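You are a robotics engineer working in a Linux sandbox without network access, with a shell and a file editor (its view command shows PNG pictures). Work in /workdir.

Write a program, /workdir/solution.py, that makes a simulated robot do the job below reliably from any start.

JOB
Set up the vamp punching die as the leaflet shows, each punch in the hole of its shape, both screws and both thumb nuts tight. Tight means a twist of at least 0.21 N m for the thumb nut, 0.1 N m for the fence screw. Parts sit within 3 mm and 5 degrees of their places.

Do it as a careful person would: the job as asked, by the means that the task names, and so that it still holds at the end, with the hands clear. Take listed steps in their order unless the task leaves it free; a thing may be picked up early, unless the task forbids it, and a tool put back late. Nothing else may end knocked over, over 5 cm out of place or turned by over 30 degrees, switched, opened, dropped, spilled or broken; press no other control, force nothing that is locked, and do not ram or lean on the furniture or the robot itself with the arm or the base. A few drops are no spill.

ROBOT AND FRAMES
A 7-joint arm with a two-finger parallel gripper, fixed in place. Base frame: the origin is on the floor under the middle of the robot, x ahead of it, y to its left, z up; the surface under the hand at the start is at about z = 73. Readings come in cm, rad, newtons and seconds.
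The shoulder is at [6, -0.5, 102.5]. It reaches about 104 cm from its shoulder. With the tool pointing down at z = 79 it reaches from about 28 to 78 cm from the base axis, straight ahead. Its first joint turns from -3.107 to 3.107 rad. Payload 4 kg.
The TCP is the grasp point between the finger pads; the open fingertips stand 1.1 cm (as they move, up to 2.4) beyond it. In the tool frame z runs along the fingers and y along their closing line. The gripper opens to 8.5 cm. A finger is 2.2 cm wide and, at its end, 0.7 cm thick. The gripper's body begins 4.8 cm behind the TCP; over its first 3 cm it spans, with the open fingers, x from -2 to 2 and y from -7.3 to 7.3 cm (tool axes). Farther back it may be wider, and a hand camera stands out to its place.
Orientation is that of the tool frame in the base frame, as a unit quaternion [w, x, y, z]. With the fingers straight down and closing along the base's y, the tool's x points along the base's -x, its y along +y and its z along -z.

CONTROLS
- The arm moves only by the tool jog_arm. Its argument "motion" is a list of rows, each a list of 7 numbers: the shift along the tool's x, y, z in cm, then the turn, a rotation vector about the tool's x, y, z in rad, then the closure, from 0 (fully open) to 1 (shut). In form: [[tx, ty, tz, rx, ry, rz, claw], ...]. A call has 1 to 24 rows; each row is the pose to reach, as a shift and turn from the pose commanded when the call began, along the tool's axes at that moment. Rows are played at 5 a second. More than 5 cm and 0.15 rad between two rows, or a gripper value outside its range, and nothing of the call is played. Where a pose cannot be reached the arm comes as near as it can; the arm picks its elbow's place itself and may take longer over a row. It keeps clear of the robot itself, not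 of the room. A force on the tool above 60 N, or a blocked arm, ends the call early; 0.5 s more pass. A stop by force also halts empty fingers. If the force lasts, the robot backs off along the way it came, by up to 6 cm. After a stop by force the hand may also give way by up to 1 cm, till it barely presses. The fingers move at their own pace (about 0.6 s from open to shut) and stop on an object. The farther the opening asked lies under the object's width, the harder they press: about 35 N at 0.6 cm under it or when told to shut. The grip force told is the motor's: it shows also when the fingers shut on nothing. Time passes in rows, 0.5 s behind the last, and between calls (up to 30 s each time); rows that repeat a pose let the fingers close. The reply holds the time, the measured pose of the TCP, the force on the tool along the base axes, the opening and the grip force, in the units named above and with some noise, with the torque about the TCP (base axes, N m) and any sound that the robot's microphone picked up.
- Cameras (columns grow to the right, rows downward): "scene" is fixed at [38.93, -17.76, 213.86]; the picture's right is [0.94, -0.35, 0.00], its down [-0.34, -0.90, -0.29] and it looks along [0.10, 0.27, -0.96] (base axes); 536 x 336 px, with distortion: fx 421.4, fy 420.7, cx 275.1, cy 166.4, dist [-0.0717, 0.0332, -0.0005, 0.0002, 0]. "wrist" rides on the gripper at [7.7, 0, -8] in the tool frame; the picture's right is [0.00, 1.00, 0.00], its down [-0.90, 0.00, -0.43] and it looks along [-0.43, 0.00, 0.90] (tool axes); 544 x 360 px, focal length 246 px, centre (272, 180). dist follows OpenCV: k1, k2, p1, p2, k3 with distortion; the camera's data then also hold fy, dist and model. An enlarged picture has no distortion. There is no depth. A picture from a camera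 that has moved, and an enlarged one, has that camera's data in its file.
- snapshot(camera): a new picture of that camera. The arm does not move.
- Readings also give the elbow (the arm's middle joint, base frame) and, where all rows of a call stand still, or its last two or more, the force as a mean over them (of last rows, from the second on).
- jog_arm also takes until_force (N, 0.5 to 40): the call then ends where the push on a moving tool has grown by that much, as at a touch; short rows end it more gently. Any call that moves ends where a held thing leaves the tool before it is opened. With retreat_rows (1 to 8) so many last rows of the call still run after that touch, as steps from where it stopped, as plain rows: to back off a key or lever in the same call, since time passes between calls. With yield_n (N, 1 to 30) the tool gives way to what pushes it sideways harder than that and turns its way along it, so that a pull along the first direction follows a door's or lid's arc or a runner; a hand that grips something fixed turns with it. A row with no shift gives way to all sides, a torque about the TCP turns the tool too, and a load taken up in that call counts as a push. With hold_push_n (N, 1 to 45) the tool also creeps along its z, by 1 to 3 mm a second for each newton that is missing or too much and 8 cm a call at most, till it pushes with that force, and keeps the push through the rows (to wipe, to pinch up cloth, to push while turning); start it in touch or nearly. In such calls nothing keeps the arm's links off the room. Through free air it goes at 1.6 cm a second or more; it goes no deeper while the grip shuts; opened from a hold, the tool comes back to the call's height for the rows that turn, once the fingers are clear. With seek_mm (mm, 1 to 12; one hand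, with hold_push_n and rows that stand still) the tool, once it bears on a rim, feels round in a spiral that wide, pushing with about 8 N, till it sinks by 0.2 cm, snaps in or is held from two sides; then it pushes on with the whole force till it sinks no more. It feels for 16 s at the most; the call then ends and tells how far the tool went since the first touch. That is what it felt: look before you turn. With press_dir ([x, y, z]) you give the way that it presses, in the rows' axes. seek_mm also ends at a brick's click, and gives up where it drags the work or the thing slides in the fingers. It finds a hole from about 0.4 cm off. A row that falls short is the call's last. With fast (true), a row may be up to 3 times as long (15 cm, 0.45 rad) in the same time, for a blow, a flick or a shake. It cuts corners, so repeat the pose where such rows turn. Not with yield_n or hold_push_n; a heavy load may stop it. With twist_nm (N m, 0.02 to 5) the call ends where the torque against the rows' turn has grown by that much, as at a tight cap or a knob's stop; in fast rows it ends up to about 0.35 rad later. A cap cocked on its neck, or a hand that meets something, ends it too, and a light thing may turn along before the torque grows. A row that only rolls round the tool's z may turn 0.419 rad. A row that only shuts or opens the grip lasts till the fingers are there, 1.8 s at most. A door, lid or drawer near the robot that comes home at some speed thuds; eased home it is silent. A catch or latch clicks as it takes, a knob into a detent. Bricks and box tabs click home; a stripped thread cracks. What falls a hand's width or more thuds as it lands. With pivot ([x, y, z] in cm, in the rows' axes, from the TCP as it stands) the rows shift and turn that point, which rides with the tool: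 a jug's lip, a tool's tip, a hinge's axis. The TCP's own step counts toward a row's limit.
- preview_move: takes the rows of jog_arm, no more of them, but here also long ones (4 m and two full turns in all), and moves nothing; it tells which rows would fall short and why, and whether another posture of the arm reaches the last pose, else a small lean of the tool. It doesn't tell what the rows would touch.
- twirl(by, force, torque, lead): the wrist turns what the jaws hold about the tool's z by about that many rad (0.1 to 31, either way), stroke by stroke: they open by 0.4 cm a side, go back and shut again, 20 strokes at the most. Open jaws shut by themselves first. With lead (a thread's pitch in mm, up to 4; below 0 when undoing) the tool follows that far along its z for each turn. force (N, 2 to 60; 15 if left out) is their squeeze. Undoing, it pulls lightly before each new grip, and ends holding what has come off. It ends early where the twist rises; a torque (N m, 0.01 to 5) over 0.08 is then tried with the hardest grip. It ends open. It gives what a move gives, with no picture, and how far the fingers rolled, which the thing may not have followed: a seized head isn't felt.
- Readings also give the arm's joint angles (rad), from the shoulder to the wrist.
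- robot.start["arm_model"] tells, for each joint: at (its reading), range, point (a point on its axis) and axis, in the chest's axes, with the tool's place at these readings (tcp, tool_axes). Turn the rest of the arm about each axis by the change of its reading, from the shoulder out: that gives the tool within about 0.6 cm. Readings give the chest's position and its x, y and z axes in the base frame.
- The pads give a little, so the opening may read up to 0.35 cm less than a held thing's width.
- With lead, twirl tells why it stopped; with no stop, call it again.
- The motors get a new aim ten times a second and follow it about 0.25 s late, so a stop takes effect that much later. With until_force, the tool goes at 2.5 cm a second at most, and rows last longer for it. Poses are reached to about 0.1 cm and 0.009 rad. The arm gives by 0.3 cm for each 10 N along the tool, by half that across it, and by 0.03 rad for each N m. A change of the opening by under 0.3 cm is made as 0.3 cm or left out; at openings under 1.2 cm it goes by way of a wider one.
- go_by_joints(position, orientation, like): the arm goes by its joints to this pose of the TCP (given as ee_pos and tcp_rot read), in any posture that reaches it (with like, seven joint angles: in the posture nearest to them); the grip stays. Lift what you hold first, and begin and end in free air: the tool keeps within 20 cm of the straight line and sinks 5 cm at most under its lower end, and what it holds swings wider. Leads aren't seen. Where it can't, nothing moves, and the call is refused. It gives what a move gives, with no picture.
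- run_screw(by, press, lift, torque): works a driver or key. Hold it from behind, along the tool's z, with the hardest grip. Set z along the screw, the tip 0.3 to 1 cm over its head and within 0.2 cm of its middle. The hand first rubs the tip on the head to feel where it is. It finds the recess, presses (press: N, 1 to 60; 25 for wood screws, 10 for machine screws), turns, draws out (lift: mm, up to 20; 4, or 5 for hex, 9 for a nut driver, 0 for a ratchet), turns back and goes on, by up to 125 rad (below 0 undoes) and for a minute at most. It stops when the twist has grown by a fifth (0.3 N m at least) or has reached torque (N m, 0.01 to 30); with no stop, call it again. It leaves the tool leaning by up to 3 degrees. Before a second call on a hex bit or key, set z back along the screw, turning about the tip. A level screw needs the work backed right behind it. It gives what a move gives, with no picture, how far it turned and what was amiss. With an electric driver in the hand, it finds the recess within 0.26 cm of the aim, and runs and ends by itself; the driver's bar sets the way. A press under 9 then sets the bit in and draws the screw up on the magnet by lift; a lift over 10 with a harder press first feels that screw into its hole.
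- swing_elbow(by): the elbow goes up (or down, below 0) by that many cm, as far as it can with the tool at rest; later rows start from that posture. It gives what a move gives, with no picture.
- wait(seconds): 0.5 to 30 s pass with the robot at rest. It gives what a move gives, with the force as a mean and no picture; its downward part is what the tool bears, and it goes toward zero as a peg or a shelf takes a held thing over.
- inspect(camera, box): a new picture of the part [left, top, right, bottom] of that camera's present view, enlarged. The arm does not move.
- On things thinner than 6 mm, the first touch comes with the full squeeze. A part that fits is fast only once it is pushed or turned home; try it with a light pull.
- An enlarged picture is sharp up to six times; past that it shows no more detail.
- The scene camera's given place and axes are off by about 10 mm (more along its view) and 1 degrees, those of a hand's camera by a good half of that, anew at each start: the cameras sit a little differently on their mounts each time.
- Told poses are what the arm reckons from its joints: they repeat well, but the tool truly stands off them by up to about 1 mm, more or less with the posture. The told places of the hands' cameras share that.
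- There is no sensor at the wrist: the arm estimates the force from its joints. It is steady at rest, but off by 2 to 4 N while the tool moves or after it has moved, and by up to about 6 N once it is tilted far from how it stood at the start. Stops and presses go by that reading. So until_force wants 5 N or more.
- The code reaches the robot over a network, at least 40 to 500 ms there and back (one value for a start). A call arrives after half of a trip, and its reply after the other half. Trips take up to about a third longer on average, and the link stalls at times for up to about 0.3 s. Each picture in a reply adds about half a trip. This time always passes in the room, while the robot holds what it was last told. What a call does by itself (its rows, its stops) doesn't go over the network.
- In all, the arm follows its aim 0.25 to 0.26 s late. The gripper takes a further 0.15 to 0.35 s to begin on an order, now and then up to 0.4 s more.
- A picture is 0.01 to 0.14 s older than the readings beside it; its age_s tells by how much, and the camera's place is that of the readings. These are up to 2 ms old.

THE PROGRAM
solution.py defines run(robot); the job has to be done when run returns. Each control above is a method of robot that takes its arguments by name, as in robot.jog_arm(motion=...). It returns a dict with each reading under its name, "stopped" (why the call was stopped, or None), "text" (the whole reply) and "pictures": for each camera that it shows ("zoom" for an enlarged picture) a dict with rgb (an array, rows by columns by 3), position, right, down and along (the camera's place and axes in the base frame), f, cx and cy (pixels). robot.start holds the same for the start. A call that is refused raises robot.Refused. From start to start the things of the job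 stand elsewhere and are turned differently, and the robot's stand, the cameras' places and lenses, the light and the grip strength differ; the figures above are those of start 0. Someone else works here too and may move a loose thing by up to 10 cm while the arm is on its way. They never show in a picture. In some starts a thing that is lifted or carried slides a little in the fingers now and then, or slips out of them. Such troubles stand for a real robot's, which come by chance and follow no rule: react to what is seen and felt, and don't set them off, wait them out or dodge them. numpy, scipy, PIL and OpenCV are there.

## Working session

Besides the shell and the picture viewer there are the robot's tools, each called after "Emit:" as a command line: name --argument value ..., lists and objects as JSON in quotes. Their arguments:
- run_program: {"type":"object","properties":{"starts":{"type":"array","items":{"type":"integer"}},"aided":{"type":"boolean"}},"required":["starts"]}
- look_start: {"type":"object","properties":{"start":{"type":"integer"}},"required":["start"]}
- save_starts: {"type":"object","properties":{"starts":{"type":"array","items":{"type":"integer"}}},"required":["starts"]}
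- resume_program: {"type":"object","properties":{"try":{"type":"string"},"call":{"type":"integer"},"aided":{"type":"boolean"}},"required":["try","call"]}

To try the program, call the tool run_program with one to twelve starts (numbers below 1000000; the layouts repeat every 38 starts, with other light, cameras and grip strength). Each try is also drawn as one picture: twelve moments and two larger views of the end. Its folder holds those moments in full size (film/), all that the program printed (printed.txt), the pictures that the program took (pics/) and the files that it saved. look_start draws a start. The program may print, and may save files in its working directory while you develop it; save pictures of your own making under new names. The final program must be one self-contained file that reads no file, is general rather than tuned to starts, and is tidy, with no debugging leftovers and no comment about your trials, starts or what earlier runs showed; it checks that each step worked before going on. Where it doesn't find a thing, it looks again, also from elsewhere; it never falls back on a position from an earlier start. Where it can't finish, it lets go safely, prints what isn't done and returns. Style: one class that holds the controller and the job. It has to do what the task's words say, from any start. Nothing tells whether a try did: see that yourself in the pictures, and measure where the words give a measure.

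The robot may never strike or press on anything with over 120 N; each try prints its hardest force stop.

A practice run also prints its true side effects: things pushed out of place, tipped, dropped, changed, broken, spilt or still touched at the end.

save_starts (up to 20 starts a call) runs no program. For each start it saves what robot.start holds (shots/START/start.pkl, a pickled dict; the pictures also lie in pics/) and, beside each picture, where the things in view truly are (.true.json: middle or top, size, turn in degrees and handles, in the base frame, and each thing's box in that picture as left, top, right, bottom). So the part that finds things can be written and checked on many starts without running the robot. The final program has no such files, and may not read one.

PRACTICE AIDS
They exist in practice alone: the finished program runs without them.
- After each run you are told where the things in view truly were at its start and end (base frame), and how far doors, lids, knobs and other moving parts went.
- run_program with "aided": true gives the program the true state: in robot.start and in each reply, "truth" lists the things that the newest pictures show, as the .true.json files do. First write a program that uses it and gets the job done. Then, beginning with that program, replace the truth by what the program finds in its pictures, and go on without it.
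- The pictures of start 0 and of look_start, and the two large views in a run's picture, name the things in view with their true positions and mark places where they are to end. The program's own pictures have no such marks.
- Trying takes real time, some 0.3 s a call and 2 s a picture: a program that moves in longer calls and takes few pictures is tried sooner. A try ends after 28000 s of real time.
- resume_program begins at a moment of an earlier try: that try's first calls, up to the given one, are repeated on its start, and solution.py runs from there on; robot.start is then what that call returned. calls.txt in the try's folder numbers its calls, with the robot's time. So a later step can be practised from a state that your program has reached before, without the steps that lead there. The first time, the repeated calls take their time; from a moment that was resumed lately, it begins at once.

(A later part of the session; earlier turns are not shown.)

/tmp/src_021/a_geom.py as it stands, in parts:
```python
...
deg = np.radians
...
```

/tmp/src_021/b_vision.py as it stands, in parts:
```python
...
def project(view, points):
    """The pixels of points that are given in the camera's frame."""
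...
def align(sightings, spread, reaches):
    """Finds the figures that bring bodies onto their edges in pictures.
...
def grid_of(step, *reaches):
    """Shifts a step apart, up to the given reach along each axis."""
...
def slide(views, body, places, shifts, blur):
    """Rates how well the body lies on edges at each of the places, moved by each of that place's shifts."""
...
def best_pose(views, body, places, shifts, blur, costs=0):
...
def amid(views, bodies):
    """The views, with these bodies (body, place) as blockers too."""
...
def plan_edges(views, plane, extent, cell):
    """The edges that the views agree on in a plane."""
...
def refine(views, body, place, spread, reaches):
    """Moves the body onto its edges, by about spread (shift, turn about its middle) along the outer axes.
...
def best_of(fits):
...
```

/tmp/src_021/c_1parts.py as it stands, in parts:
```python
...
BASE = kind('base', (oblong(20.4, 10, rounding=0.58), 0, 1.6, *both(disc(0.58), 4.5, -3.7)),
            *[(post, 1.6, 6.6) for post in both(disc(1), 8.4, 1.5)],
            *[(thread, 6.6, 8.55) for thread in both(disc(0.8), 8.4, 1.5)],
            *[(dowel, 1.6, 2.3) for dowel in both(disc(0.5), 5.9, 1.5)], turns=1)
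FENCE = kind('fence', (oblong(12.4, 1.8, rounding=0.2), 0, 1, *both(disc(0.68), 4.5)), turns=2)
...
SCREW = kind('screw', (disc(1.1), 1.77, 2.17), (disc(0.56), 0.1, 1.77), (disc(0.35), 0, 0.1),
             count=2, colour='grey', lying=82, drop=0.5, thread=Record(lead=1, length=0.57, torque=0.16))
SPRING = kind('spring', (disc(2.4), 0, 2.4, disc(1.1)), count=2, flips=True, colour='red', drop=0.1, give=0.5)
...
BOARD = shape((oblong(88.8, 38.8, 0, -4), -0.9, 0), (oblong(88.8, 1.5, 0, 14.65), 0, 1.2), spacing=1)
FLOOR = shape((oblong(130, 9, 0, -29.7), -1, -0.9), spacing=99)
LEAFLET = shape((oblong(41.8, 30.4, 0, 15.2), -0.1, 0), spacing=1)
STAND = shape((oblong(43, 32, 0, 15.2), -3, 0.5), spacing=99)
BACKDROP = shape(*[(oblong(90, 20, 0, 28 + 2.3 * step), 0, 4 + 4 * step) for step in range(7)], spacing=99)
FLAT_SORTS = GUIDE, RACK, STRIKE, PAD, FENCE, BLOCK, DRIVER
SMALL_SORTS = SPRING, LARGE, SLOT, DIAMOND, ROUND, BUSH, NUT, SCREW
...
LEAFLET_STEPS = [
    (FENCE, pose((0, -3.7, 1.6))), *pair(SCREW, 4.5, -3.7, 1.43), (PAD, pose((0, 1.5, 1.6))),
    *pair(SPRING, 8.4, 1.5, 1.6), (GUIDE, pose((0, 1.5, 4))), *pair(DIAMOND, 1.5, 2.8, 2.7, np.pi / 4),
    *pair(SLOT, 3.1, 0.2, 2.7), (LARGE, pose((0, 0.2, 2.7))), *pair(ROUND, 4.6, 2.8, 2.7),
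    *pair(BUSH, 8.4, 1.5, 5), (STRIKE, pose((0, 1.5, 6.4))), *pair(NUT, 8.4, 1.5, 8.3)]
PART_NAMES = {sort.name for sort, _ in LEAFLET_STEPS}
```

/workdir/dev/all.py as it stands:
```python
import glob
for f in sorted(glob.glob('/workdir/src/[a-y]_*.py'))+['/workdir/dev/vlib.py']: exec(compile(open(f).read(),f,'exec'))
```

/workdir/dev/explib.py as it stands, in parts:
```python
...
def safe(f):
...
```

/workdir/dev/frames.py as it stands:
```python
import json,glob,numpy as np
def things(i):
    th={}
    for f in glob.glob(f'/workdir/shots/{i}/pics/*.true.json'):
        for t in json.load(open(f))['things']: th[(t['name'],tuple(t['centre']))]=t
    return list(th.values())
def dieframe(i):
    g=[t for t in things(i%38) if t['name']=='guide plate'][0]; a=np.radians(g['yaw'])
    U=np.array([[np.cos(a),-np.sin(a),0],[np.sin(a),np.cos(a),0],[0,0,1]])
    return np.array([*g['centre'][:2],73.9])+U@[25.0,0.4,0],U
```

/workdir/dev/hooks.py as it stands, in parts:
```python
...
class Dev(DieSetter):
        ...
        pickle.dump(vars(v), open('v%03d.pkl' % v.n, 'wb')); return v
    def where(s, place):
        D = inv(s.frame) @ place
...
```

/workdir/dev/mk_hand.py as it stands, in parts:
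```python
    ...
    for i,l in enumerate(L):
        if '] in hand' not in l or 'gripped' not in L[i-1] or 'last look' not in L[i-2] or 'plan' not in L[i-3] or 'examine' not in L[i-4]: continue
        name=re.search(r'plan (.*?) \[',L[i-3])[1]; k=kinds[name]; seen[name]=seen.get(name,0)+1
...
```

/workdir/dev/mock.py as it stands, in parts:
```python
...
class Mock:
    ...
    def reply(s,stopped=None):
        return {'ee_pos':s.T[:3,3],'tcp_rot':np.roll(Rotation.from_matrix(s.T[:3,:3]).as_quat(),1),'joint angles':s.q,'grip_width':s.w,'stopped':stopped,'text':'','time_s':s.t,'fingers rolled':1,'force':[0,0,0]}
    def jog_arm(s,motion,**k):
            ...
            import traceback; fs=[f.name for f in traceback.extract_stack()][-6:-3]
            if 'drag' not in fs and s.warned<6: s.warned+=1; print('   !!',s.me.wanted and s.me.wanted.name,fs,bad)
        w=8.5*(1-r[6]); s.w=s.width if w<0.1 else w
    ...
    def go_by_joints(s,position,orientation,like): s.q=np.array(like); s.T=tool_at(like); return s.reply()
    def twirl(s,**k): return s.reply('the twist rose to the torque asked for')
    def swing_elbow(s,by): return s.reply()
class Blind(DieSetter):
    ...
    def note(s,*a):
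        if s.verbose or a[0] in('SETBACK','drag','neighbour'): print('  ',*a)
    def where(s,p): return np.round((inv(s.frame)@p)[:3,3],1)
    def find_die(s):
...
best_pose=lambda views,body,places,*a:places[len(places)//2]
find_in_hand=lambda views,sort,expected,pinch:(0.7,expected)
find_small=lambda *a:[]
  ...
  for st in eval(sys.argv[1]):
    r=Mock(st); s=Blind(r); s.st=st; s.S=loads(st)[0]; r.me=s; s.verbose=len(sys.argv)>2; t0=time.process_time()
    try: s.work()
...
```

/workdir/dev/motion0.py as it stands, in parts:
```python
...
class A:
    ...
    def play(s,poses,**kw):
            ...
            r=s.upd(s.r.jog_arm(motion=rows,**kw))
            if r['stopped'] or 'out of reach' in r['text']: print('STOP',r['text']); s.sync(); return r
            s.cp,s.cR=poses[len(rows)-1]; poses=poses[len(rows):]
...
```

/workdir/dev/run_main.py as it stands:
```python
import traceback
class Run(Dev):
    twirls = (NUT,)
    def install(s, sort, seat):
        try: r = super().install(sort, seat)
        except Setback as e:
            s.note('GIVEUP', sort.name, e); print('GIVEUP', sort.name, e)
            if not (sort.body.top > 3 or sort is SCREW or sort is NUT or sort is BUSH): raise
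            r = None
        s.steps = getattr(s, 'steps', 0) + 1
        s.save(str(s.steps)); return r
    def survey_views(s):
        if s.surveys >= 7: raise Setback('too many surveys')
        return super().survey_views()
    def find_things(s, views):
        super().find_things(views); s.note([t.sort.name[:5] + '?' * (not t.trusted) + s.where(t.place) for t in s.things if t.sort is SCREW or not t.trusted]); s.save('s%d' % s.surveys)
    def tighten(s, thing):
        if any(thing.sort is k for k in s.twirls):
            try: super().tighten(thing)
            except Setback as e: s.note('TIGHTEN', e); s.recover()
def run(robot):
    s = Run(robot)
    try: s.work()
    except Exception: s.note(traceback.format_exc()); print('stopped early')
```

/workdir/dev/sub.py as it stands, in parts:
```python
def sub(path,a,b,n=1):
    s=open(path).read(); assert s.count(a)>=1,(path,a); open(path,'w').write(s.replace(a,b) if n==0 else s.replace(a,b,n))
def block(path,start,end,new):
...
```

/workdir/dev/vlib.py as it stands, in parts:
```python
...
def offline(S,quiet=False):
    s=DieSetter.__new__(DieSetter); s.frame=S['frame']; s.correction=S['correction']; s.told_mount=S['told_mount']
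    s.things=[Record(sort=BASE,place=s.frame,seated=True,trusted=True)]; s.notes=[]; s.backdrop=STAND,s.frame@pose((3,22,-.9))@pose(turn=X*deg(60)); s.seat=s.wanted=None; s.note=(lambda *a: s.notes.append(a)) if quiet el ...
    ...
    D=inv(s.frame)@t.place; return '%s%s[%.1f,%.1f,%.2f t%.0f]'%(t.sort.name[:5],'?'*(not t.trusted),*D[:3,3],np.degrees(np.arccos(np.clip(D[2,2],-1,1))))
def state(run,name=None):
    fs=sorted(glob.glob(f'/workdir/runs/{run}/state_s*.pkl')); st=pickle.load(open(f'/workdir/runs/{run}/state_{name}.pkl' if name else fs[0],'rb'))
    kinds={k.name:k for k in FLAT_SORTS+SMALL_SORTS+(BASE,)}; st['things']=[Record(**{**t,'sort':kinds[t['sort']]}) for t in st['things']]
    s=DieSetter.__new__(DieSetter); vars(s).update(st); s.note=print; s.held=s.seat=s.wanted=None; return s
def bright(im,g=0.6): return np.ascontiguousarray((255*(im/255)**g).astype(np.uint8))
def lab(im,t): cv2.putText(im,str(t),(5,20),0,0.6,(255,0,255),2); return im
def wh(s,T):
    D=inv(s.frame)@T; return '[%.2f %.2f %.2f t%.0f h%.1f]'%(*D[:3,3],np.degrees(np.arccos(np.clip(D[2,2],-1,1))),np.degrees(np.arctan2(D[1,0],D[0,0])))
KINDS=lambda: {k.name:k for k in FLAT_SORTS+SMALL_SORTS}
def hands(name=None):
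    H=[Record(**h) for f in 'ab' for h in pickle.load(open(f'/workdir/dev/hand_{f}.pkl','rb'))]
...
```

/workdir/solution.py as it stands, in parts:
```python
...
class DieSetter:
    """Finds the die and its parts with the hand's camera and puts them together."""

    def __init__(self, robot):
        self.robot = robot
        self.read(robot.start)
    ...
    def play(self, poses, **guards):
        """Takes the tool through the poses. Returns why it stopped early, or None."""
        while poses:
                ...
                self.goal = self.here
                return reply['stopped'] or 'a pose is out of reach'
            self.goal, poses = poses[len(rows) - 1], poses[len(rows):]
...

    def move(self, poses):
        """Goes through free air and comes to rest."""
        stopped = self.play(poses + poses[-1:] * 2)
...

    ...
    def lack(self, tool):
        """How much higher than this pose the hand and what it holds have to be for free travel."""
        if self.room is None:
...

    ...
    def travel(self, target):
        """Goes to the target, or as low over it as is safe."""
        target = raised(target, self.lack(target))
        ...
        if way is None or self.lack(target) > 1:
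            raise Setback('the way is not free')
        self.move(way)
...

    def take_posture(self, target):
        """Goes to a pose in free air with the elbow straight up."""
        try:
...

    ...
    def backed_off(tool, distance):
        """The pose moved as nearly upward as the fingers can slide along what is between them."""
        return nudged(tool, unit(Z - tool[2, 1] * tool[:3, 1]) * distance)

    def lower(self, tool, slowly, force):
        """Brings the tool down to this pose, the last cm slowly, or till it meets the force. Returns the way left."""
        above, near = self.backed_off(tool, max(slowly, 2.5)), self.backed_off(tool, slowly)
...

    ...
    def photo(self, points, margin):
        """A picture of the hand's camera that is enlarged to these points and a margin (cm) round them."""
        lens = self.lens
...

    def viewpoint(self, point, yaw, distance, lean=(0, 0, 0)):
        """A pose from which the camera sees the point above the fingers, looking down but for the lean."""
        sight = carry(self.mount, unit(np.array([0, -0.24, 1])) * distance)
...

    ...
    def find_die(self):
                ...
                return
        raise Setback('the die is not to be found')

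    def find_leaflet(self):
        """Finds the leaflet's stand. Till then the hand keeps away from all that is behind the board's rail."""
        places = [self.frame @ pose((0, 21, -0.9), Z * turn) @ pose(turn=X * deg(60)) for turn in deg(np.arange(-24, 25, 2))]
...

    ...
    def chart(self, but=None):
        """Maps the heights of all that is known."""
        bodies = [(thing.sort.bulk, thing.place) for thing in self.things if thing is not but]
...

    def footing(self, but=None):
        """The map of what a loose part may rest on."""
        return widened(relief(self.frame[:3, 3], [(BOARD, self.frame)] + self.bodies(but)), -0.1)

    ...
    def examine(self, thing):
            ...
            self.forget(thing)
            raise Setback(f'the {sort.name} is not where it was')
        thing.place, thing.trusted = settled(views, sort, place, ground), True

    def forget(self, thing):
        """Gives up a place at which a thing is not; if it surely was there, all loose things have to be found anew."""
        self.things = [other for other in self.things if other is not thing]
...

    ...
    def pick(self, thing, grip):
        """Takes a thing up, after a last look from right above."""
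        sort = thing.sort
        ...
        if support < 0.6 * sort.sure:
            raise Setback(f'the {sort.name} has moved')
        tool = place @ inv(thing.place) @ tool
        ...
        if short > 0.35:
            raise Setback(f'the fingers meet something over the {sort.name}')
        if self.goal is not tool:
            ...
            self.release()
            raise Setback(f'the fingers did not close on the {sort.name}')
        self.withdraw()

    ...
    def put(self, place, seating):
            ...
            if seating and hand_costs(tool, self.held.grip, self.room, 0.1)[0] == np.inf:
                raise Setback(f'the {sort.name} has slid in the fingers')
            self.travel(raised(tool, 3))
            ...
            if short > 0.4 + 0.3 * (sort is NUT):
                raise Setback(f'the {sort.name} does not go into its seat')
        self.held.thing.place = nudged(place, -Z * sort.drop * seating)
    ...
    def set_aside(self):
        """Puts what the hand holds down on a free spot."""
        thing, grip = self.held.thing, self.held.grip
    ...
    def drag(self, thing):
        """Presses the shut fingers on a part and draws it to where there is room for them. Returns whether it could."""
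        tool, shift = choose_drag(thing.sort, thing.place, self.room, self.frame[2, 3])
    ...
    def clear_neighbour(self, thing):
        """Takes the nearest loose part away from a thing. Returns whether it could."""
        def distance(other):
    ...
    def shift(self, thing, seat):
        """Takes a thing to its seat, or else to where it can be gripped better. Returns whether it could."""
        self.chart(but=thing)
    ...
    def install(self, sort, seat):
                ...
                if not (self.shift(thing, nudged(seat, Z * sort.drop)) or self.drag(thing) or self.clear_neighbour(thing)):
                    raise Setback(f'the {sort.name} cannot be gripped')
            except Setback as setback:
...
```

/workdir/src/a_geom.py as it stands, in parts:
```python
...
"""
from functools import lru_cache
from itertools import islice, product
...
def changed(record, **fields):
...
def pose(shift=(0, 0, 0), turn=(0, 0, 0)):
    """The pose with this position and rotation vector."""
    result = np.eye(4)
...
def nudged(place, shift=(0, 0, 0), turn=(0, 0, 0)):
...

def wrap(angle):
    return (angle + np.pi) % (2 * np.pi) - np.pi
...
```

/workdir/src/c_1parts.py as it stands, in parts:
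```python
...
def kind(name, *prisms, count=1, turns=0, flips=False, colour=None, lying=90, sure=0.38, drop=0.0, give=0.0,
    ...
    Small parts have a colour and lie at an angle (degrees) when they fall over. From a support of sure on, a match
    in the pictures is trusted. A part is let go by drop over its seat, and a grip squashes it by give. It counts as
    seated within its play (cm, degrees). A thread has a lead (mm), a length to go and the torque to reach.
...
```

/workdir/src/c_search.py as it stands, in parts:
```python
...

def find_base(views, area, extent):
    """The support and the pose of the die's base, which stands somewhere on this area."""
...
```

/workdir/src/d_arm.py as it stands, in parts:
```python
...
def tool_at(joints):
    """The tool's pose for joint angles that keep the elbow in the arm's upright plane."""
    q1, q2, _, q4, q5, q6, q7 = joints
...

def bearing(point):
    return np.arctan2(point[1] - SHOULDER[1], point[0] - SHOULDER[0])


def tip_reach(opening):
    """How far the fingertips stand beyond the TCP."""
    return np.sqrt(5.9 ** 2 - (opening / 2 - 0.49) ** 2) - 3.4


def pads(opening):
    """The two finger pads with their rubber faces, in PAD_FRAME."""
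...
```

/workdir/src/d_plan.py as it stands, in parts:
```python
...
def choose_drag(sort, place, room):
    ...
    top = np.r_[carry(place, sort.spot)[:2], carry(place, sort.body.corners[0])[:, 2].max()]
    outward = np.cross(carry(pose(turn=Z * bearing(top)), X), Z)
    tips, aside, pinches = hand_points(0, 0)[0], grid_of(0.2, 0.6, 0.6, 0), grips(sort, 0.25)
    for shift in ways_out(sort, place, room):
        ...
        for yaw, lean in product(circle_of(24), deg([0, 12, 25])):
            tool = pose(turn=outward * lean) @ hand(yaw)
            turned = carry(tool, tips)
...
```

```bash
cd /workdir; cat > src/e_class.py <<'E'


# ---------------------------------------------------------------- the job

class Setback(Exception):
    """A move did not work out."""


class DieSetter:
    """Finds the die and its parts with the hand's camera and puts them together.

    A thing is a record of its sort and its place, whether it is trusted to be there and whether it is seated.
    """

    def __init__(self, robot):
        self.robot = robot
        self.read(robot.start)
        self.goal = self.here
        self.claw = 1 - min(self.opening / FULL_OPENING, 1)
        self.lens = robot.start['pictures']['wrist']
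        self.told_mount = inv(self.here) @ self.told_eye(self.lens)
        self.correction = np.eye(4)
        self.board = self.base = self.backdrop = self.room = self.held = None
        self.steps = [Record(sort=sort, seat=seat, thing=None, tries=0, turned=False, tight=False)
                      for sort, seat in LEAFLET_STEPS]
        self.things = []
        self.surveys = 0
        self.outdated = True

    # ------------------------------------------------------------ moving

    def read(self, reply):
        self.here = pose(reply['ee_pos'], Rotation.from_quat(np.roll(reply['tcp_rot'], -1)).as_rotvec())
        self.joints = np.array(reply['joint angles'])
        self.opening = reply['grip_width']
        return reply

    def set_opening(self, opening):
        self.claw = float(np.clip(1 - opening / FULL_OPENING, 0, 1))
        self.read(self.robot.jog_arm(motion=[[0] * 6 + [self.claw]]))

    def play(self, poses, **guards):
        """Takes the tool through the poses. Returns why it stopped early, or None."""
        stopped = None
        while poses and not stopped:
            back, rows = inv(self.goal), []
            for place in poses[:24]:
                step = back @ place
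                if rows and norm(turn_of(step)) > 1.5:
                    break
                rows.append([*step[:3, 3], *turn_of(step), self.claw])
            reply = self.read(self.robot.jog_arm(motion=rows, **guards))
            stopped = reply['stopped'] or ('a pose is out of reach' if 'out of reach' in reply['text'] else None)
            self.goal, poses = self.here if stopped else poses[len(rows) - 1], poses[len(rows):]
        if self.held and stopped:
            self.set_opening(0)
        if self.held and self.opening < 0.3:
            lost, self.held = self.held.thing, None
            self.forget(lost)
            raise Setback(f'the {lost.sort.name} has slipped out')
        return stopped

    def move(self, poses):
        """Goes through free air and comes to rest."""
        stopped = self.play(poses + poses[-1:] * 2)
        if stopped:
            raise Setback(stopped)
        self.goal = between(self.goal, self.here, 0.5)

    def lack(self, tool):
        """How much higher than this pose the hand and what it holds have to be for free travel."""
        if self.room is None:
            return 0
        points = np.concatenate(hand_points(1, 6))
        if self.held:
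            points = np.r_[points, carry(self.held.pose, self.held.thing.sort.body.points)]
        return sunk(self.room.near, carry(tool, points)) + 1.2

    def route(self, target):
        """Poses along a way that clears everything: up, over and down to the target. None if there is none."""
        start, step = self.goal, 2.5 if self.held else 4.5
        ends = raised(start, self.lack(start)), target
        for _ in range(20):
            way = swing(*ends, self.joints, step)
            lacking = max(map(self.lack, way))
            if lacking < 0.3:
                up = line(start, ends[0], step) + [ends[0]] if ends[0] is not start else []
                down = [ends[1]] + line(ends[1], target, step) if ends[1] is not target else []
                return up + way + down
            level = min(end[2, 3] for end in ends) + lacking + 0.5
            ends = [raised(end, level - end[2, 3]) for end in ends]
        return None

    def travel(self, target):
        """Goes to the target, or as low over it as is safe."""
        if abs(self.joints[2]) > 0.6:
            self.read(self.robot.swing_elbow(by=30))
        target = raised(target, self.lack(target))
        way = self.route(target)
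        if way is None or self.lack(target) > 1:
            raise Setback('the way is not free')
        self.move(way)

    def take_posture(self, target):
        """Goes to a pose in free air with the elbow straight up."""
        with suppress(self.robot.Refused):
            self.read(self.robot.go_by_joints(
                position=target[:3, 3].tolist(), like=joints_for(target).tolist(),
                orientation=np.roll(Rotation.from_matrix(target[:3, :3]).as_quat(), 1).tolist()))
            self.goal = self.here
        self.travel(target)

    @staticmethod
    def backed_off(tool, distance):
        """The pose moved as nearly upward as the fingers can slide along what is between them."""
        return nudged(tool, unit(Z - tool[2, 1] * tool[:3, 1]) * distance)

    def lower(self, tool, slowly, force):
        """Brings the tool down to this pose, the last cm slowly, or till it meets the force. Returns the way left."""
        above, near = self.backed_off(tool, max(slowly, 2.5)), self.backed_off(tool, slowly)
        way = line(self.goal, above, 2) + line(above, near, 1) if self.goal[2, 3] > above[2, 3] + 0.3 else []
        self.play(way + line((way or [self.goal])[-1], tool, 0.24) + [tool] * 2, until_force=force)
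        return self.here[2, 3] - tool[2, 3]

    def press(self, poses, force, **guards):
        """Takes the tool through the poses while it pushes straight down."""
        self.play(poses, hold_push_n=force, press_dir=(-self.goal[2, :3]).tolist(), **guards)
        self.goal = self.here

    def withdraw(self):
        self.move(line(self.goal, self.backed_off(self.goal, 2.5), 0.9))

    # ------------------------------------------------------------ looking

    @staticmethod
    def told_eye(picture):
        return np.r_[np.c_[picture['right'], picture['down'], picture['along'], picture['position']], [[0, 0, 0, 1]]]

    @property
    def mount(self):
        return self.told_mount @ self.correction

    def photo(self, points, margin):
        """A picture of the hand's camera that is enlarged to these points and a margin (cm) round them."""
        lens = self.lens
        size = np.array(lens['rgb'].shape[1::-1])
        seen = carry(inv(self.here @ self.mount), points)
        pixels = project(Record(f=lens['f'], centre=(lens['cx'], lens['cy'])), seen)
        span = np.ptp(pixels, axis=0) + 2 * margin * lens['f'] / seen[:, 2].mean()
        half = size / 2 * np.clip((span / size).max(), 1 / 6, 0.99)
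        middle = np.clip((pixels.min(0) + pixels.max(0)) / 2, half, size - half)
        reply = self.robot.inspect(camera='wrist', box=np.r_[middle - half, middle + half].tolist())
        picture = reply['pictures']['zoom']
        told = self.told_eye(picture)
        return Record(rgb=picture['rgb'], f=picture['f'], centre=np.array([picture['cx'], picture['cy']]) - 0.5,
                      scale=picture['f'] / seen[:, 2].mean(), told=told, eye=told @ self.correction,
                      opening=self.opening, blockers=[(fingers(self.opening), inv(self.mount))])

    def viewpoint(self, point, yaw, distance, lean=(0, 0, 0)):
        """A pose from which the camera sees the point above the fingers, looking down but for the lean."""
        sight = carry(self.mount, unit(np.array([0, -0.24, 1])) * distance)
        options = []
        for extra in deg(np.arange(-40, 51, 5)):
            tool = pose(point, outward(point, -90) * extra) @ pose(turn=lean) @ hand(yaw, deg(12)) @ pose(-sight)
            options.append((-abs(extra) - 2 * strain(tool) - 0.1 * max(0, self.lack(tool)), tool))
        return best_of(options)[1]

    def look_round(self, middle, distance, turn, subjects):
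        """Two pictures of each subject (its points): from left and right of the middle, or as turned (degrees)."""
        axis, views = outward(middle, turn), []
        for lean in sorted((-22, 22), key=lambda lean: lean * np.cross(axis, self.here[:3, 3] - middle)[2]):
            self.travel(self.viewpoint(middle, bearing(middle), distance, axis * deg(lean)))
            views.append([self.photo(points, 1.6) for points in subjects])
        return list(zip(*views))

    def look_at_die(self, turn, height=3, *subjects):
        """Two pictures of the whole die and two of each subject on it."""
        place = self.base.place
        return self.look_round(carry(place, Z * height), 25, turn, [carry(place, BASE.body.points), *subjects])

    def calibrate_on_fingers(self):
        """Finds where the camera really sits on the hand, from how it sees the finger pads."""
        views = []
        for opening in (7, 1.2):
            self.set_opening(opening)
            view = self.photo(carry(self.here @ PAD_FRAME, pads(self.opening).points), 1.1)
            views.append(changed(view, eye=np.eye(4), blockers=[]))
        for reach, step in ((2.6, 0.16), (0.7, 0.06)):
            shifts, place = grid_of(step, 0.6 * reach, 0.6 * reach, reach), inv(self.mount) @ PAD_FRAME
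            score = sum(slide([view], pads(view.opening), [place], [shifts], 0.6 * step) for view in views)
            place = nudged(place, shifts[score.argmax()])
            figures, (support, _) = align(
                [(view, pads(view.opening), lambda figures: pose(figures[:3], figures[3:]) @ place) for view in views],
                [0.3] * 3 + [0.01] * 3, (0.2, 0.2, 0.15, 0.1, 0.1, 0.05, 0.05))
            self.correction = inv(self.told_mount) @ PAD_FRAME @ inv(pose(figures[:3], figures[3:]) @ place)
        return support.min()

    def calibrate_on_die(self, views, place):
        """Turns the camera about the finger pads till its views of the base agree. Returns their support and its place.

        Each view may be off by a little, as the arm is not quite where it reckons.
        """
        pivot = pose(inv(self.mount)[:3, 3])

        def corrected(figures):
            return self.correction @ pivot @ pose(turn=figures[:3]) @ inv(pivot)

        def moved(figures):
            return nudged(place, figures[3:6], Z * figures[6])

        def seen_from(i):
            return lambda figures: (pose((*figures[7 + 2 * i:9 + 2 * i], 0))
                                    @ inv(views[i].told @ corrected(figures)) @ moved(figures))

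        figures, (support, _) = align([(view, BASE.body, seen_from(i)) for i, view in enumerate(views)],
                                      [0.005] * 3 + [1, 1, 1, 0.05] + [0.03] * 2 * len(views),
                                      (0.2, 0.2, 0.15, 0.1, 0.1, 0.05, 0.05))
        self.correction = corrected(figures)
        return support.min(), moved(figures)

    def find_die(self):
        """Finds the die's base, and with it the board, and calibrates the camera."""
        first = bearing(self.here[:3, 3])
        for heading in first + deg([0, -30, 30, -15, 15, -55]):
            middle = carry(pose(SHOULDER * (1, 1, 0), Z * heading), [53, 0, 73.5])
            self.take_posture(self.viewpoint(middle, heading, 46))
            on_fingers = self.calibrate_on_fingers()
            area = pose(middle, Z * heading) @ pose((-24, -42, 0.4))
            views = [self.photo(carry(area, [(4, side, 0), (44, side + 44, 0)]), 0) for side in (0, 40)]
            place, views = find_base(views, area, (48, 84))[1], []
            for yaw, lean in deg([(-80, 0), (0, -18), (80, 0), (20, 28)]):
                self.travel(self.viewpoint(carry(place, Z * 3), yaw_of(place[:, 1]) + yaw, 28, place[:3, 0] * lean))
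                views.append(self.photo(carry(place, BASE.body.points), 1.5))
                place = best_pose(views, BASE.body, [place], grid_of(0.2, 1.4, 1.4, 1.4), 0.15)
                place = refine(views, BASE.body, place, (1, 1, 1, 0, 0, 0.05), (0.4, 0.3, 0.2))[1]
            on_die, place = self.calibrate_on_die(views, place)
            self.note('calib', on_fingers, on_die, self.correction[:3, 3], turn_of(self.correction), place[:3, 3], turn_of(place))
            if min(on_fingers, on_die) > 0.3:
                self.base = Record(sort=BASE, place=place, seated=True, trusted=True)
                self.board, self.backdrop, self.things = place, (BACKDROP, place), [self.base]
                self.chart()
                return
        raise Setback('the die is not to be found')

    def find_leaflet(self):
        """Finds the leaflet's stand. Till then the hand keeps away from all that is behind the board's rail."""
        board = self.board
        places = [board @ pose((0, 21, -0.9), Z * turn) @ pose(turn=X * deg(60)) for turn in deg(np.arange(-24, 25, 2))]
        shifts = grid_of(0.7, 21, 7, 0) @ board[:3, :3].T
        for lean in deg([38, 25]):
            self.travel(self.viewpoint(carry(board, (0, 25, 8)), yaw_of(board[:, 1]), 46, board[:3, 0] * lean))
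            views = [self.photo(carry(places[12], LEAFLET.points), 12)]
            support, place = refine(views, LEAFLET, best_pose(views, LEAFLET, places, shifts, 0.5),
                                    (1, 1, 0.3, 0.03, 0.03, 0.05), (1.5, 1, 0.7, 0.5))
            self.note('leaflet', support, self.where(place))
            if support > 0.5:
                self.backdrop = STAND, place
                self.chart()
                return

    def bodies(self, but=None):
        return [(thing.sort.bulk, thing.place) for thing in self.things if thing.trusted and thing is not but]

    def chart(self, but=None):
        """Maps the heights of all that is known."""
        bodies = [(thing.sort.bulk, thing.place) for thing in self.things if thing is not but]
        self.room = surroundings(relief(self.board[:3, 3], [(BOARD, self.board), self.backdrop] + bodies))

    def footing(self, but=None):
        """The map of what a loose part may rest on."""
        return widened(relief(self.board[:3, 3], [(BOARD, self.board)] + self.bodies(but)), -0.1)

    def follow_die(self, views):
        """Corrects the place of the base, which is loose on the board, and of all that is on it."""
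        old = self.base.place
        support, place = track(amid(views, self.bodies(self.base)), BASE, old)
        if support < 0.3:
            place = find_base(views, old @ pose((-25, -20, 0)), (50, 40))[1]
            support, place = track(views, BASE, nudged(place, Z * (old - place)[2, 3]))
        self.note('die', round(support, 2), self.where(place, True))
        if support < 0.3:
            self.outdated = True
            raise Setback('the die is not where it was')
        for thing in self.things:
            if (abs(carry(inv(old) @ thing.place, thing.sort.body.middle)[:2]) < (10.2, 5)).all():
                thing.place = place @ inv(old) @ thing.place
        fence, screws = self.steps[0], [step for step in self.steps if step.sort is SCREW]
        if self.is_seated(fence) and not any(step.tight for step in screws):
            support, fence.thing.place = track(amid(views, self.bodies(fence.thing)), FENCE, fence.thing.place)
            self.note('fence', round(support, 2), self.where(fence.thing.place))
            if not any(step.turned for step in screws):
                fence.thing.seated = support > FENCE.sure and self.sits(fence.thing, fence, leeway=1.7)

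    def survey(self, wanted):
        """Looks over the whole board from three sides, each time from other places, and finds what is on it."""
        columns = (-28, 0, 28) if self.surveys % 3 < 2 else (-42, -14, 14, 42)
        way = (-1) ** self.surveys
        self.surveys += 1
        views = []
        for column, (forward, sideways), row in product(columns, ((14, -19), (-15, 0), (14, 19)), (7, -15.5)):
            tile = self.board @ pose((column, row, 1))
            lean = tile[:3, :3] @ deg([way * forward + 0.6 * (row + 5), sideways - 0.4 * column, 0])
            self.travel(self.viewpoint(tile[:3, 3], yaw_of(tile[:, 1]), 37, lean))
            views.append(self.photo(carry(tile, np.c_[diamond(1) * (24, 17.5), np.zeros(4)]), 0.4))
        if self.surveys > 1:
            views += [view for turn in (45, 135) for view in self.look_at_die(turn)[0]]
            self.follow_die(views)
        self.find_things(views, wanted)

    def find_things(self, views, wanted):
        """Finds anew all that is not yet seated. Parts of the wanted sort are sought in their seats, too."""
        self.things = [thing for thing in self.things if thing.seated]
        area, extent = self.board @ pose((-54, -27, 0)), (108, 46)
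        edges_at = lru_cache(lambda height: plan_edges(views, area @ pose(Z * height), extent, 0.3))
        for sort in FLAT_SORTS + SMALL_SORTS:
            count = sort.count - sum(thing.sort is sort for thing in self.things)
            if not count:
                continue
            seen = amid(views, self.bodies() + [self.backdrop] + [(FLOOR, self.board)] * (sort is SCREW))
            if sort.colour:
                fits = find_small(seen, sort, count, area, extent, self.footing())
            else:
                fits = find_flat(seen, edges_at, sort, self.footing())
            if sort is wanted:
                seats = [self.seat(step) for step in self.steps if step.sort is sort and not self.is_seated(step)]
                fits = distinct(sort, fits + [find_seated(seen, sort, seat) for seat in seats])
            self.note('found', sort.name, np.array([support for support, _ in fits]))
            spare = 2 * (sum(support > sort.sure for support, _ in fits) < count)
            for support, place in fits[:count + spare]:
                gaps = [norm(carry(thing.place, thing.sort.body.middle) - carry(place, sort.body.middle))
                        for thing in self.things]
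                if support > 0.75 * sort.sure and min(gaps) > 0.9:
                    trusted = count > 0 and support > sort.sure
                    self.things.append(Record(sort=sort, place=place, seated=False, trusted=trusted))
                    count -= 1
        self.outdated = False
        self.chart()

    def examine(self, thing):
        """Looks closely at a thing from two sides, or from four, and corrects its place. Forgets it if it is gone."""
        sort, views = thing.sort, []
        self.chart()
        for turn in (0, 90):
            middle, points = carry(thing.place, sort.body.middle), carry(thing.place, sort.body.points)
            on_die = carry(inv(self.base.place), middle)
            if (abs(on_die[:2]) < (11, 6)).all():
                wide, close = self.look_at_die(turn, on_die[2], points)
                self.follow_die(wide)
            else:
                close, = self.look_round(middle, 20 if sort.colour else 25, turn, [points])
            views += close
            seen, ground = amid(views, self.bodies(thing)), self.footing(thing)
            support, place = locate(seen, sort, thing.place, ground)
            self.note('examine', sort.name, round(support, 2), self.where(place), 'was', self.where(thing.place))
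            if support > sort.sure + 0.03 * (not turn):
                thing.place, thing.trusted = settled(seen, sort, place, ground), True
                return
            if support < 0.4 * sort.sure:
                break
        self.forget(thing)
        raise Setback(f'the {sort.name} is not where it was')

    def forget(self, thing):
        """Gives up a place at which a thing is not; if it surely was there, all loose things have to be found anew."""
        self.things = [other for other in self.things if other is not thing]
        self.outdated |= thing.trusted
        thing.seated = False

    # ------------------------------------------------------------ handling

    def pick(self, thing, grip):
        """Takes a thing up, after a last look from right above."""
        sort = thing.sort
        tool = tool_for(grip, sort, thing.place, self.room)
        self.claw = 1 - max(grip.opening, 4) / FULL_OPENING
        self.travel(raised(tool, 4.5))
        views = amid([self.photo(carry(thing.place, sort.body.points), 1.2)], self.bodies(thing))
        support, place = refine(views, sort.body, thing.place, (0.1, 0.1, 0, 0, 0, 0.03), (0.15, 0.1, 0.08))
        self.note('last look', round(support, 2), (place - thing.place)[:3, 3], 'tool', self.where(tool), self.joints)
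        if support < 0.6 * sort.sure:
            raise Setback(f'the {sort.name} has moved')
        tool = place @ inv(thing.place) @ tool
        self.set_opening(grip.opening)
        short = self.lower(tool, 0.8, 7)
        if short > 0.35:
            raise Setback(f'the fingers meet something over the {sort.name}')
        if self.goal is not tool:
            self.move([nudged(self.goal, Z * 0.12)])
        missed = (inv(self.here) @ tool)[:3, 3] * (1, 0, 1)
        self.set_opening(0)
        self.note('gripped', round(short, 2), self.opening, round(grip.width, 2), missed)
        if not -0.4 - sort.give < self.opening - grip.width < 0.3:
            self.set_opening(grip.opening)
            self.withdraw()
            raise Setback(f'the fingers did not close on the {sort.name}')
        self.held = Record(thing=thing, grip=grip, pose=nudged(inv(grip.pose), missed), origin=thing.place,
                           down=-tool[2, :3])
        self.withdraw()

    def has_slid(self):
        """Looks how the part sits in the fingers now. Returns whether that has changed."""
        held, expected = self.held, self.held.pose
        view = changed(self.photo(carry(self.here @ expected, held.thing.sort.body.points), 1.3), eye=self.mount)
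        pinch = Z * (tip_reach(held.grip.width) - 0.75)
        held.pose = find_in_hand(view, held.thing.sort, expected, pinch, [held.down, -self.here[2, :3]])
        self.note('in hand', (held.pose - expected)[:3, 3], turn_of(held.pose @ inv(expected)), self.opening)
        return held.pose is not expected

    def put(self, place, seating):
        """Brings the held part to the place, feeling for the way in if that is its seat, and lets it go."""
        held, sort = self.held, self.held.thing.sort
        place = tool_for(held.grip, sort, place, self.room) @ inv(held.grip.pose)
        self.travel(raised(place @ inv(held.pose), 3))
        if self.has_slid():
            if seating and hand_costs(place @ inv(held.pose), held.grip, self.room, 0.2)[0] == np.inf:
                raise Setback(f'the {sort.name} has slid in the fingers')
            self.travel(raised(place @ inv(held.pose), 3))
        tool = place @ inv(held.pose)
        way_in = sunk(self.room.roomy, carry(place, sort.body.points))
        short = self.lower(tool, way_in + 0.6, 12 if seating else 6)
        self.note('put', round(short, 2), self.where(tool), self.joints)
        if seating and short > 0.4:
            self.press([self.goal] * 3, 10, seek_mm=5)
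            self.note('sought', (self.here - tool)[:3, 3])
            if self.here[2, 3] - tool[2, 3] > 0.4:
                raise Setback(f'the {sort.name} does not go into its seat')
        held.thing.place = nudged(place, -Z * sort.drop * seating)
        self.release()

    def release(self):
        self.set_opening(self.held.grip.opening)
        self.held = None
        self.withdraw()

    def set_aside(self):
        """Puts what the hand holds down on a free spot."""
        held, sort = self.held, self.held.thing.sort
        self.withdraw()
        places = [stop.place for stop in resting_places(sort, held.origin, self.room.wide)] + [held.origin]
        self.put(next(place for place in places if tool_for(held.grip, sort, place, self.room) is not None), False)

    def shift(self, thing, seat):
        """Takes a thing to its seat, or else to where it can be gripped better. Returns whether it could."""
        self.chart(but=thing)
        for gap in (0.35, 0.17):
            grip, place = choose_grip(thing.sort, thing.place, seat, self.room, gap)
            if grip:
                self.note('plan', thing.sort.name, grip.costs, grip.width, gap, 'seat' if place is seat else self.where(place))
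                self.pick(thing, grip)
                self.put(place, place is seat)
                return True
        return False

    def drag(self, thing):
        """Presses the shut fingers on a part and draws it to where there is room for them. Returns whether it could."""
        tool, shift = choose_drag(thing.sort, thing.place, self.room)
        if tool is None:
            return False
        self.note('drag', self.where(tool), shift @ self.board[:3, :3])
        self.claw = 1
        self.travel(raised(tool, 3))
        self.lower(nudged(tool, -0.4 * Z), 1.2, 5)
        self.press([self.goal] * 3 + line(self.goal, nudged(self.goal, shift), 0.25), 8)
        self.withdraw()
        thing.place = nudged(thing.place, shift)
        return True

    def clear_neighbour(self, thing):
        """Takes the nearest loose part away from a thing. Returns whether it could."""
        def distance(other):
            ends = [carry(one.place, one.sort.body.points[::4]) for one in (thing, other)]
            return norm(ends[0][:, None] - ends[1], axis=2).min()

        loose = [other for other in self.things if not other.seated and other.sort.name in PART_NAMES]
        for other in sorted(loose, key=distance):
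            if other is not thing and distance(other) < 6:
                self.note('neighbour', other.sort.name)
                self.examine(other)
                if self.shift(other, None):
                    self.examine(other)
                    return True
        return False

    def recover(self):
        """Frees the hand after a setback and looks whether the die has been pushed."""
        if self.held:
            self.set_aside()
        if not self.outdated:
            self.chart()
            self.follow_die(self.look_at_die(0)[0])

    # ------------------------------------------------------------ the leaflet's steps

    @staticmethod
    def is_seated(step):
        return bool(step.thing and step.thing.seated)

    def open_steps(self):
        """The steps that are not done, the next one first. A pair of screws or nuts is turned down by turns."""
        def order(step):
            return PART_NAMES.index(step.sort.name), -step.thing.place[2, 3] if self.is_seated(step) else -np.inf

        return sorted((step for step in self.steps if not self.is_seated(step) or step.sort.thread and not step.tight),
                      key=order)

    def seat(self, step):
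        """Where the step's part has to go: on the base, or for a screw into the fence's hole."""
        seat = self.base.place @ step.seat
        if step.sort is SCREW:
            holes = carry(self.steps[0].thing.place, [X * 4.5, X * -4.5]) - seat[:3, 3]
            seat = nudged(seat, min(holes, key=norm) * (1, 1, 0))
        return seat

    def sits(self, thing, step, leeway=1.0):
        """Whether the thing is in the step's seat, or screwed down from there."""
        seat = self.seat(step)
        if step.sort.thread:
            seat = nudged(seat, Z * min(0, thing.place[2, 3] - seat[2, 3]))
        gap, angle = likeness(step.sort, thing.place, seat)
        return gap < leeway * step.sort.play[0] and angle < leeway * deg(step.sort.play[1])

    def candidate(self, step):
        """The loose thing to go on with; the board is surveyed if none is known."""
        def loose():
            return [thing for thing in self.things if thing.sort is step.sort and not thing.seated]

        if self.outdated or not loose():
            self.survey(step.sort)
        if not loose():
            step.tries += 2
            raise Setback(f'no {step.sort.name} is to be found')
        return min(loose(), key=lambda thing: (not thing.trusted, norm((thing.place - self.seat(step))[:3, 3])))

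    def install(self, step):
        """Brings a part one move nearer to the step's seat, or sees that it is there."""
        sort, thing = step.sort, self.candidate(step)
        self.examine(thing)
        seat = self.seat(step)
        if self.sits(thing, step):
            step.thing, thing.seated = thing, True
            self.note('SEATED', sort.name, self.where(thing.place))
            if not (sort is FENCE or sort.thread):
                thing.place = seat
        elif not (self.shift(thing, nudged(seat, Z * sort.drop)) or self.drag(thing) or self.clear_neighbour(thing)):
            raise Setback(f'the {sort.name} cannot be gripped')

    def tighten(self, step):
        """Turns a screw or nut down with the fingers for a while. It is tight once it is down and takes the torque."""
        thing, sort, thread = step.thing, step.sort, step.sort.thread
        self.examine(thing) if not step.turned else None
        self.chart(but=thing)
        seat, width = self.base.place @ step.seat, np.ptp(sort.outline[:, 0])
        head = carry(thing.place, Z * sort.grip[0])
        aside = (head - seat[:3, 3]) * (1, 1, 0)
        point, yaw = head - aside + Z * (0.1 + tip_reach(width)), bearing(head)
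        if norm(aside) > 0.1:
            # The fingers close along the way the head is off, which sets it straight.
            yaw += wrap(2 * (yaw_of(aside) - yaw) + np.pi) / 2
        tool = pose(point) @ hand(yaw)
        self.claw = 1 - (width + 0.8 + 2 * norm(aside)) / FULL_OPENING
        self.travel(raised(tool, 3))
        if self.lower(tool, 0.8, 7) > 0.2:
            raise Setback(f'the fingers meet something over the {sort.name}')
        step.turned = True
        reply = self.read(self.robot.twirl(by=20, force=15, lead=thread.lead, torque=thread.torque))
        self.note('twirl', reply['stopped'], reply['fingers rolled'], (self.here - tool)[:3, 3], aside)
        self.goal, self.claw = self.here, 1 - self.opening / FULL_OPENING
        thing.place = nudged(seat, Z * (thing.place[2, 3] - seat[2, 3] + self.here[2, 3] - tool[2, 3]))
        self.withdraw()
        self.examine(thing)
        thing.seated = self.sits(thing, step)
        down = thing.place[2, 3] < seat[2, 3] - thread.length + 0.22
        step.tight = thing.seated and down and 'torque asked' in (reply['stopped'] or '')

    def assemble(self):
        """Does the leaflet's steps in their order, trying again after each setback."""
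        trouble = None
        while self.open_steps():
            try:
                if trouble:
                    self.recover()
                step, trouble = self.open_steps()[0], None
                (self.tighten if self.is_seated(step) else self.install)(step)
            except (Setback, self.robot.Refused) as setback:
                trouble = str(setback)
                self.note('SETBACK', trouble)
            step.tries += 1
            if step.tries > (22 if step.sort.thread else 14):
                raise Setback(trouble or f'the {step.sort.name} does not get into its place')

    def let_go(self):
        """Puts down what the hand may still hold and takes the hand up, clear of everything."""
        with suppress(Setback, self.robot.Refused):
            if self.held:
                self.set_aside()
        with suppress(Setback, self.robot.Refused):
            if self.held:
                self.lower(nudged(self.goal, Z * (self.board[2, 3] + 2 - self.goal[2, 3])), 3, 6)
                self.release()
            self.travel(raised(self.goal, 6))

    def work(self):
        try:
            self.find_die()
            self.find_leaflet()
            self.assemble()
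            print('The die is set up; both screws and both thumb nuts are tight.')
        except (Setback, self.robot.Refused) as setback:
            print(f'Stopped, as {setback}. Not done:', ', '.join(
                f'tightening a {step.sort.name}' if self.is_seated(step) else f'fitting a {step.sort.name}'
                for step in self.open_steps()))
        self.let_go()
E
cat > src/z_run.py <<'E'


def run(robot):
    DieSetter(robot).work()
E
cat > /tmp/ed.py <<'E'
exec(open('/workdir/dev/sub.py').read())
sub(G,"from functools import","from contextlib import suppress\nfrom functools import")
sub(G,"def wrap(angle):","""def yaw_of(direction):
    return np.arctan2(direction[1], direction[0])


def wrap(angle):""")
block(A,"def bearing(point):","def tip_reach(",'''def bearing(point):
    return yaw_of(point - SHOULDER)


def outward(point, turn=0):
    """The level direction away from the robot at this point, turned to the left by so many degrees."""
    return carry(pose(turn=Z * (bearing(point) + deg(turn))), X)


''')
sub(D,"    outward = np.cross(carry(pose(turn=Z * bearing(top)), X), Z)\n","")
sub(D,"pose(turn=outward * lean)","pose(turn=outward(top, -90) * lean)")
sub(S,"def find_base(",'''def find_seated(views, sort, seat):
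    """The support and the pose of a part in its seat; a screw or nut may have been turned down from there."""
    depths = np.linspace(0, sort.thread.length, 3) if sort.thread else [0]
    return best_of(refine(views, sort.body, nudged(seat, -Z * depth), (0.2, 0.2, 0.3, 0.05, 0.05, 0.05), (0.3, 0.2, 0.1))
                   for depth in depths)


def find_base(''')
sub(C,"        self.examine(thing) if not step.turned else None\n","")
E
python /tmp/ed.py; python - <<'E'
import numpy as np
X,Y,Z=np.eye(3); print(np.cross(X,Z))
E
```

```text
[ 0. -1.  0.]
```

```bash
cd /workdir; export OPENBLAS_NUM_THREADS=1; cat > /tmp/ed.py <<'E'
exec(open('/workdir/dev/sub.py').read())
sub(C,"tries=0, turned=False, tight=False)","tries=0, turned=0, tight=False)")
sub(C,"step.turned = True","step.turned += 1")
sub(C,"-step.thing.place[2, 3] if self.is_seated(step) else -np.inf","self.is_seated(step), step.turned")
block(C,"    def assemble(self):","    def let_go(",'''    def assemble(self):
        """Does the leaflet's steps in their order, trying again after each setback."""
        trouble = None
        while self.open_steps():
            step = self.open_steps()[0]
            step.tries += 1
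            if step.tries > (22 if step.sort.thread else 15):
                raise Setback(trouble or f'the {step.sort.name} does not get into its place')
            try:
                if trouble:
                    self.recover()
                step, trouble = self.open_steps()[0], None
                (self.tighten if self.is_seated(step) else self.install)(step)
            except (Setback, self.robot.Refused) as setback:
                trouble = str(setback)
                self.note('SETBACK', trouble)

''')
block(C,"    def find_die(self):","    def find_leaflet(",'''    def seek_die(self, heading):
        """Looks for the die's base in this direction and calibrates the camera on it. Returns its place."""
        middle = carry(pose(SHOULDER * (1, 1, 0), Z * heading), [53, 0, 73.5])
        self.take_posture(self.viewpoint(middle, heading, 46))
        on_fingers = self.calibrate_on_fingers()
        area = pose(middle, Z * heading) @ pose((-24, -42, 0.4))
        views = [self.photo(carry(area, [(4, side, 0), (44, side + 44, 0)]), 0) for side in (0, 40)]
        place, views = find_base(views, area, (48, 84))[1], []
        for yaw, lean in deg([(-80, 0), (0, -18), (80, 0), (20, 28)]):
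            self.travel(self.viewpoint(carry(place, Z * 3), yaw_of(place[:, 1]) + yaw, 28, place[:3, 0] * lean))
            views.append(self.photo(carry(place, BASE.body.points), 1.5))
            place = best_pose(views, BASE.body, [place], grid_of(0.2, 1.4, 1.4, 1.4), 0.15)
            place = refine(views, BASE.body, place, (1, 1, 1, 0, 0, 0.05), (0.4, 0.3, 0.2))[1]
        on_die, place = self.calibrate_on_die(views, place)
        self.note('calib', on_fingers, on_die, self.correction[:3, 3], turn_of(self.correction), place[:3, 3], turn_of(place))
        if min(on_fingers, on_die) < 0.3:
            raise Setback('the die is not there')
        return place

    def find_die(self):
        """Finds the die's base, and with it the board."""
        for heading in bearing(self.here[:3, 3]) + deg([0, -30, 30, -15, 15, -55]):
            with suppress(Setback):
                self.board = self.seek_die(heading)
                self.base = Record(sort=BASE, place=self.board, seated=True, trusted=True)
                self.backdrop, self.things = (BACKDROP, self.board), [self.base]
                self.chart()
                return
        raise Setback('the die is not to be found')

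''')
sub(C,"""            self.find_leaflet()
""","""            with suppress(Setback):
                self.find_leaflet()
""")
H='/workdir/dev/hooks.py'
block(H,"    def where(s, place):",None,'''    def where(s, place, board=False):
        D = inv(s.board if board else s.base.place) @ place
        return '[%.2f %.2f %.2f t%.0f h%.1f]' % (*D[:3, 3], np.degrees(np.arccos(np.clip(D[2, 2], -1, 1))), np.degrees(np.arctan2(D[1, 0], D[0, 0])))
    def save(s, name):
        st = {k: getattr(s, k) for k in ('board', 'correction', 'told_mount', 'goal', 'claw', 'surveys', 'outdated', 'backdrop', 'lens')}
        st['things'] = [{**vars(t), 'sort': t.sort.name} for t in s.things]
        st['steps'] = [dict(tries=p.tries, turned=p.turned, tight=p.tight, thing=next((i for i, t in enumerate(s.things) if t is p.thing), None)) for p in s.steps]
        pickle.dump(st, open('state_%s.pkl' % name, 'wb')); s.note('STATE', name, 'call', s.robot.calls)
    def load(s, path):
        st = pickle.load(open(path, 'rb')); kinds = {k.name: k for k in FLAT_SORTS + SMALL_SORTS + (BASE,)}
        st['things'] = [Record(**{**t, 'sort': kinds[t['sort']]}) for t in st['things']]
        for p, q in zip(s.steps, st.pop('steps')): vars(p).update(q); p.thing = None if q['thing'] is None else st['things'][q['thing']]
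        vars(s).update(st); s.base = s.things[0]; s.chart()
''')
open('/workdir/dev/run_main.py','w').write('''import traceback
class Run(Dev):
    def install(s, step):
        super().install(step)
        if s.is_seated(step): s.save('i%d' % [i for i, p in enumerate(s.steps) if p is step][0])
    def tighten(s, step):
        super().tighten(step); s.note('TIGHT' if step.tight else 'turned', s.where(step.thing.place)); s.save('t%d' % s.robot.calls)
        if step.turned > 5 and not step.tight: step.tries = 99
    def survey(s, wanted):
        if s.surveys >= 10: raise RuntimeError('too many surveys')
        super().survey(wanted)
    def find_things(s, views, wanted):
        super().find_things(views, wanted); s.note([t.sort.name[:5] + '?' * (not t.trusted) + s.where(t.place) for t in s.things if t.sort is wanted or not t.trusted]); s.save('s%d' % s.surveys)
    def assemble(s):
        while True:
            try: return super().assemble()
            except Setback as e:
                step = s.open_steps()[0]; s.note('GIVEUP', step.sort.name, e); print('GIVEUP', step.sort.name, e)
                if not step.sort.colour or step.sort is SPRING: raise
                s.steps = [p for p in s.steps if p is not step]
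                if s.held: s.set_aside()
def run(robot):
    s = Run(robot)
    try: s.work()
    except Exception: s.note(traceback.format_exc()); print('stopped early')
''')
L='/workdir/dev/vlib.py'
block(L,"def state(run","def bright(",'''def state(run,name=None):
    fs=sorted(glob.glob(f'/workdir/runs/{run}/state_s*.pkl')); st=pickle.load(open(f'/workdir/runs/{run}/state_{name}.pkl' if name else fs[0],'rb'))
    kinds={k.name:k for k in FLAT_SORTS+SMALL_SORTS+(BASE,)}; st['things']=[Record(**{**t,'sort':kinds[t['sort']]}) for t in st['things']]
    s=DieSetter.__new__(DieSetter); steps=st.pop('steps',None); vars(s).update(st); s.note=print; s.held=None; s.base=s.things[0]
    if 'frame' in st: s.board=st['frame']
    s.frame=s.base.place; s.where=lambda T,b=False: wh(s,T)
    s.steps=[Record(sort=k,seat=p,thing=None,tries=0,turned=0,tight=False) for k,p in LEAFLET_STEPS]
    for p,q in zip(s.steps,steps or []): vars(p).update(q); p.thing=None if q['thing'] is None else s.things[q['thing']]
    return s
''')
sub(L,"s.frame=S['frame']; s.correction","s.board=s.frame=S['frame']; s.steps=[]; s.correction")
M='/workdir/dev/mock.py'
sub(M,"s.me.wanted and s.me.wanted.name","s.me.open_steps()[0].sort.name")
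block(M,"    def twirl(s","    def swing_elbow",'''    def twirl(s,**k): s.T=nudged(s.T,-Z*0.3); return s.reply('the twist rose to the torque asked for')
''')
block(M,"    def where(s,p)","    def drag(",'''    def where(s,p,b=0): return np.round((inv(s.board)@p)[:3,3],1)
    def find_die(s):
        s.board=s.S['frame']; s.told_mount=s.S['told_mount']; s.correction=s.S['correction']; s.base=Record(sort=BASE,place=s.board,seated=True,trusted=True); s.things=[s.base]; s.backdrop=BACKDROP,s.board; s.chart()
    def find_leaflet(s):
        super().find_leaflet(); s.backdrop=STAND,s.board@pose((3,19.5,-.9))@pose(turn=X*deg(60)); s.chart()
    def photo(s,points,margin): return Record(eye=np.eye(4),blockers=[],opening=s.opening)
    def find_things(s,views,wanted):
        assert s.surveys==1,'second survey'
        s.things=[s.base]+[Record(sort=KINDS[n],place=p,seated=False,trusted=True) for n,p in pickle.load(open(f'runs/019_start{s.st}/things.pkl','rb')) if n!='base']
        for t in s.things[1:]:
            t.place=settled([],t.sort,t.place,s.footing(t))
            if 'flip' in sys.argv and t.sort.colour and t.place[2,2]>.99 and t.sort is not SPRING: t.place=t.place@pose(Z*t.sort.body.top,X*np.pi)
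        s.outdated=False
        s.chart()
''')
sub(M,"find_in_hand=lambda views,sort,expected,pinch:(0.7,expected)","find_in_hand=lambda views,sort,expected,*a:expected\ntrack=locate=lambda views,sort,place,*a:(0.7,place)")
sub(M,"s.verbose=len(sys.argv)>2","s.verbose='v' in sys.argv")
sub(M,"if s.verbose or a[0] in('SETBACK','drag','neighbour')","if s.verbose and a[0]=='plan' or a[0] in('SETBACK','drag','neighbour')")
E
python /tmp/ed.py; (timeout 550 python dev/mock.py 0,2,4,9,10 > /tmp/m1.txt 2>&1 &) ; timeout 550 python dev/mock.py 11,13,14,16,19; sleep 5; cat /tmp/m1.txt
```

```text
   drag [14.2  5.7  3.6] [-1.062 -0.351 -0.   ]
The die is set up; both screws and both thumb nuts are tight.
11 calls 387 time 974 cpu 148
The die is set up; both screws and both thumb nuts are tight.
13 calls 392 time 1005 cpu 135
The die is set up; both screws and both thumb nuts are tight.
14 calls 351 time 911 cpu 129
The die is set up; both screws and both thumb nuts are tight.
16 calls 386 time 983 cpu 129
The die is set up; both screws and both thumb nuts are tight.
0 calls 355 time 918 cpu 133
The die is set up; both screws and both thumb nuts are tight.
2 calls 338 time 867 cpu 129
The die is set up; both screws and both thumb nuts are tight.
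4 calls 381 time 976 cpu 140
```

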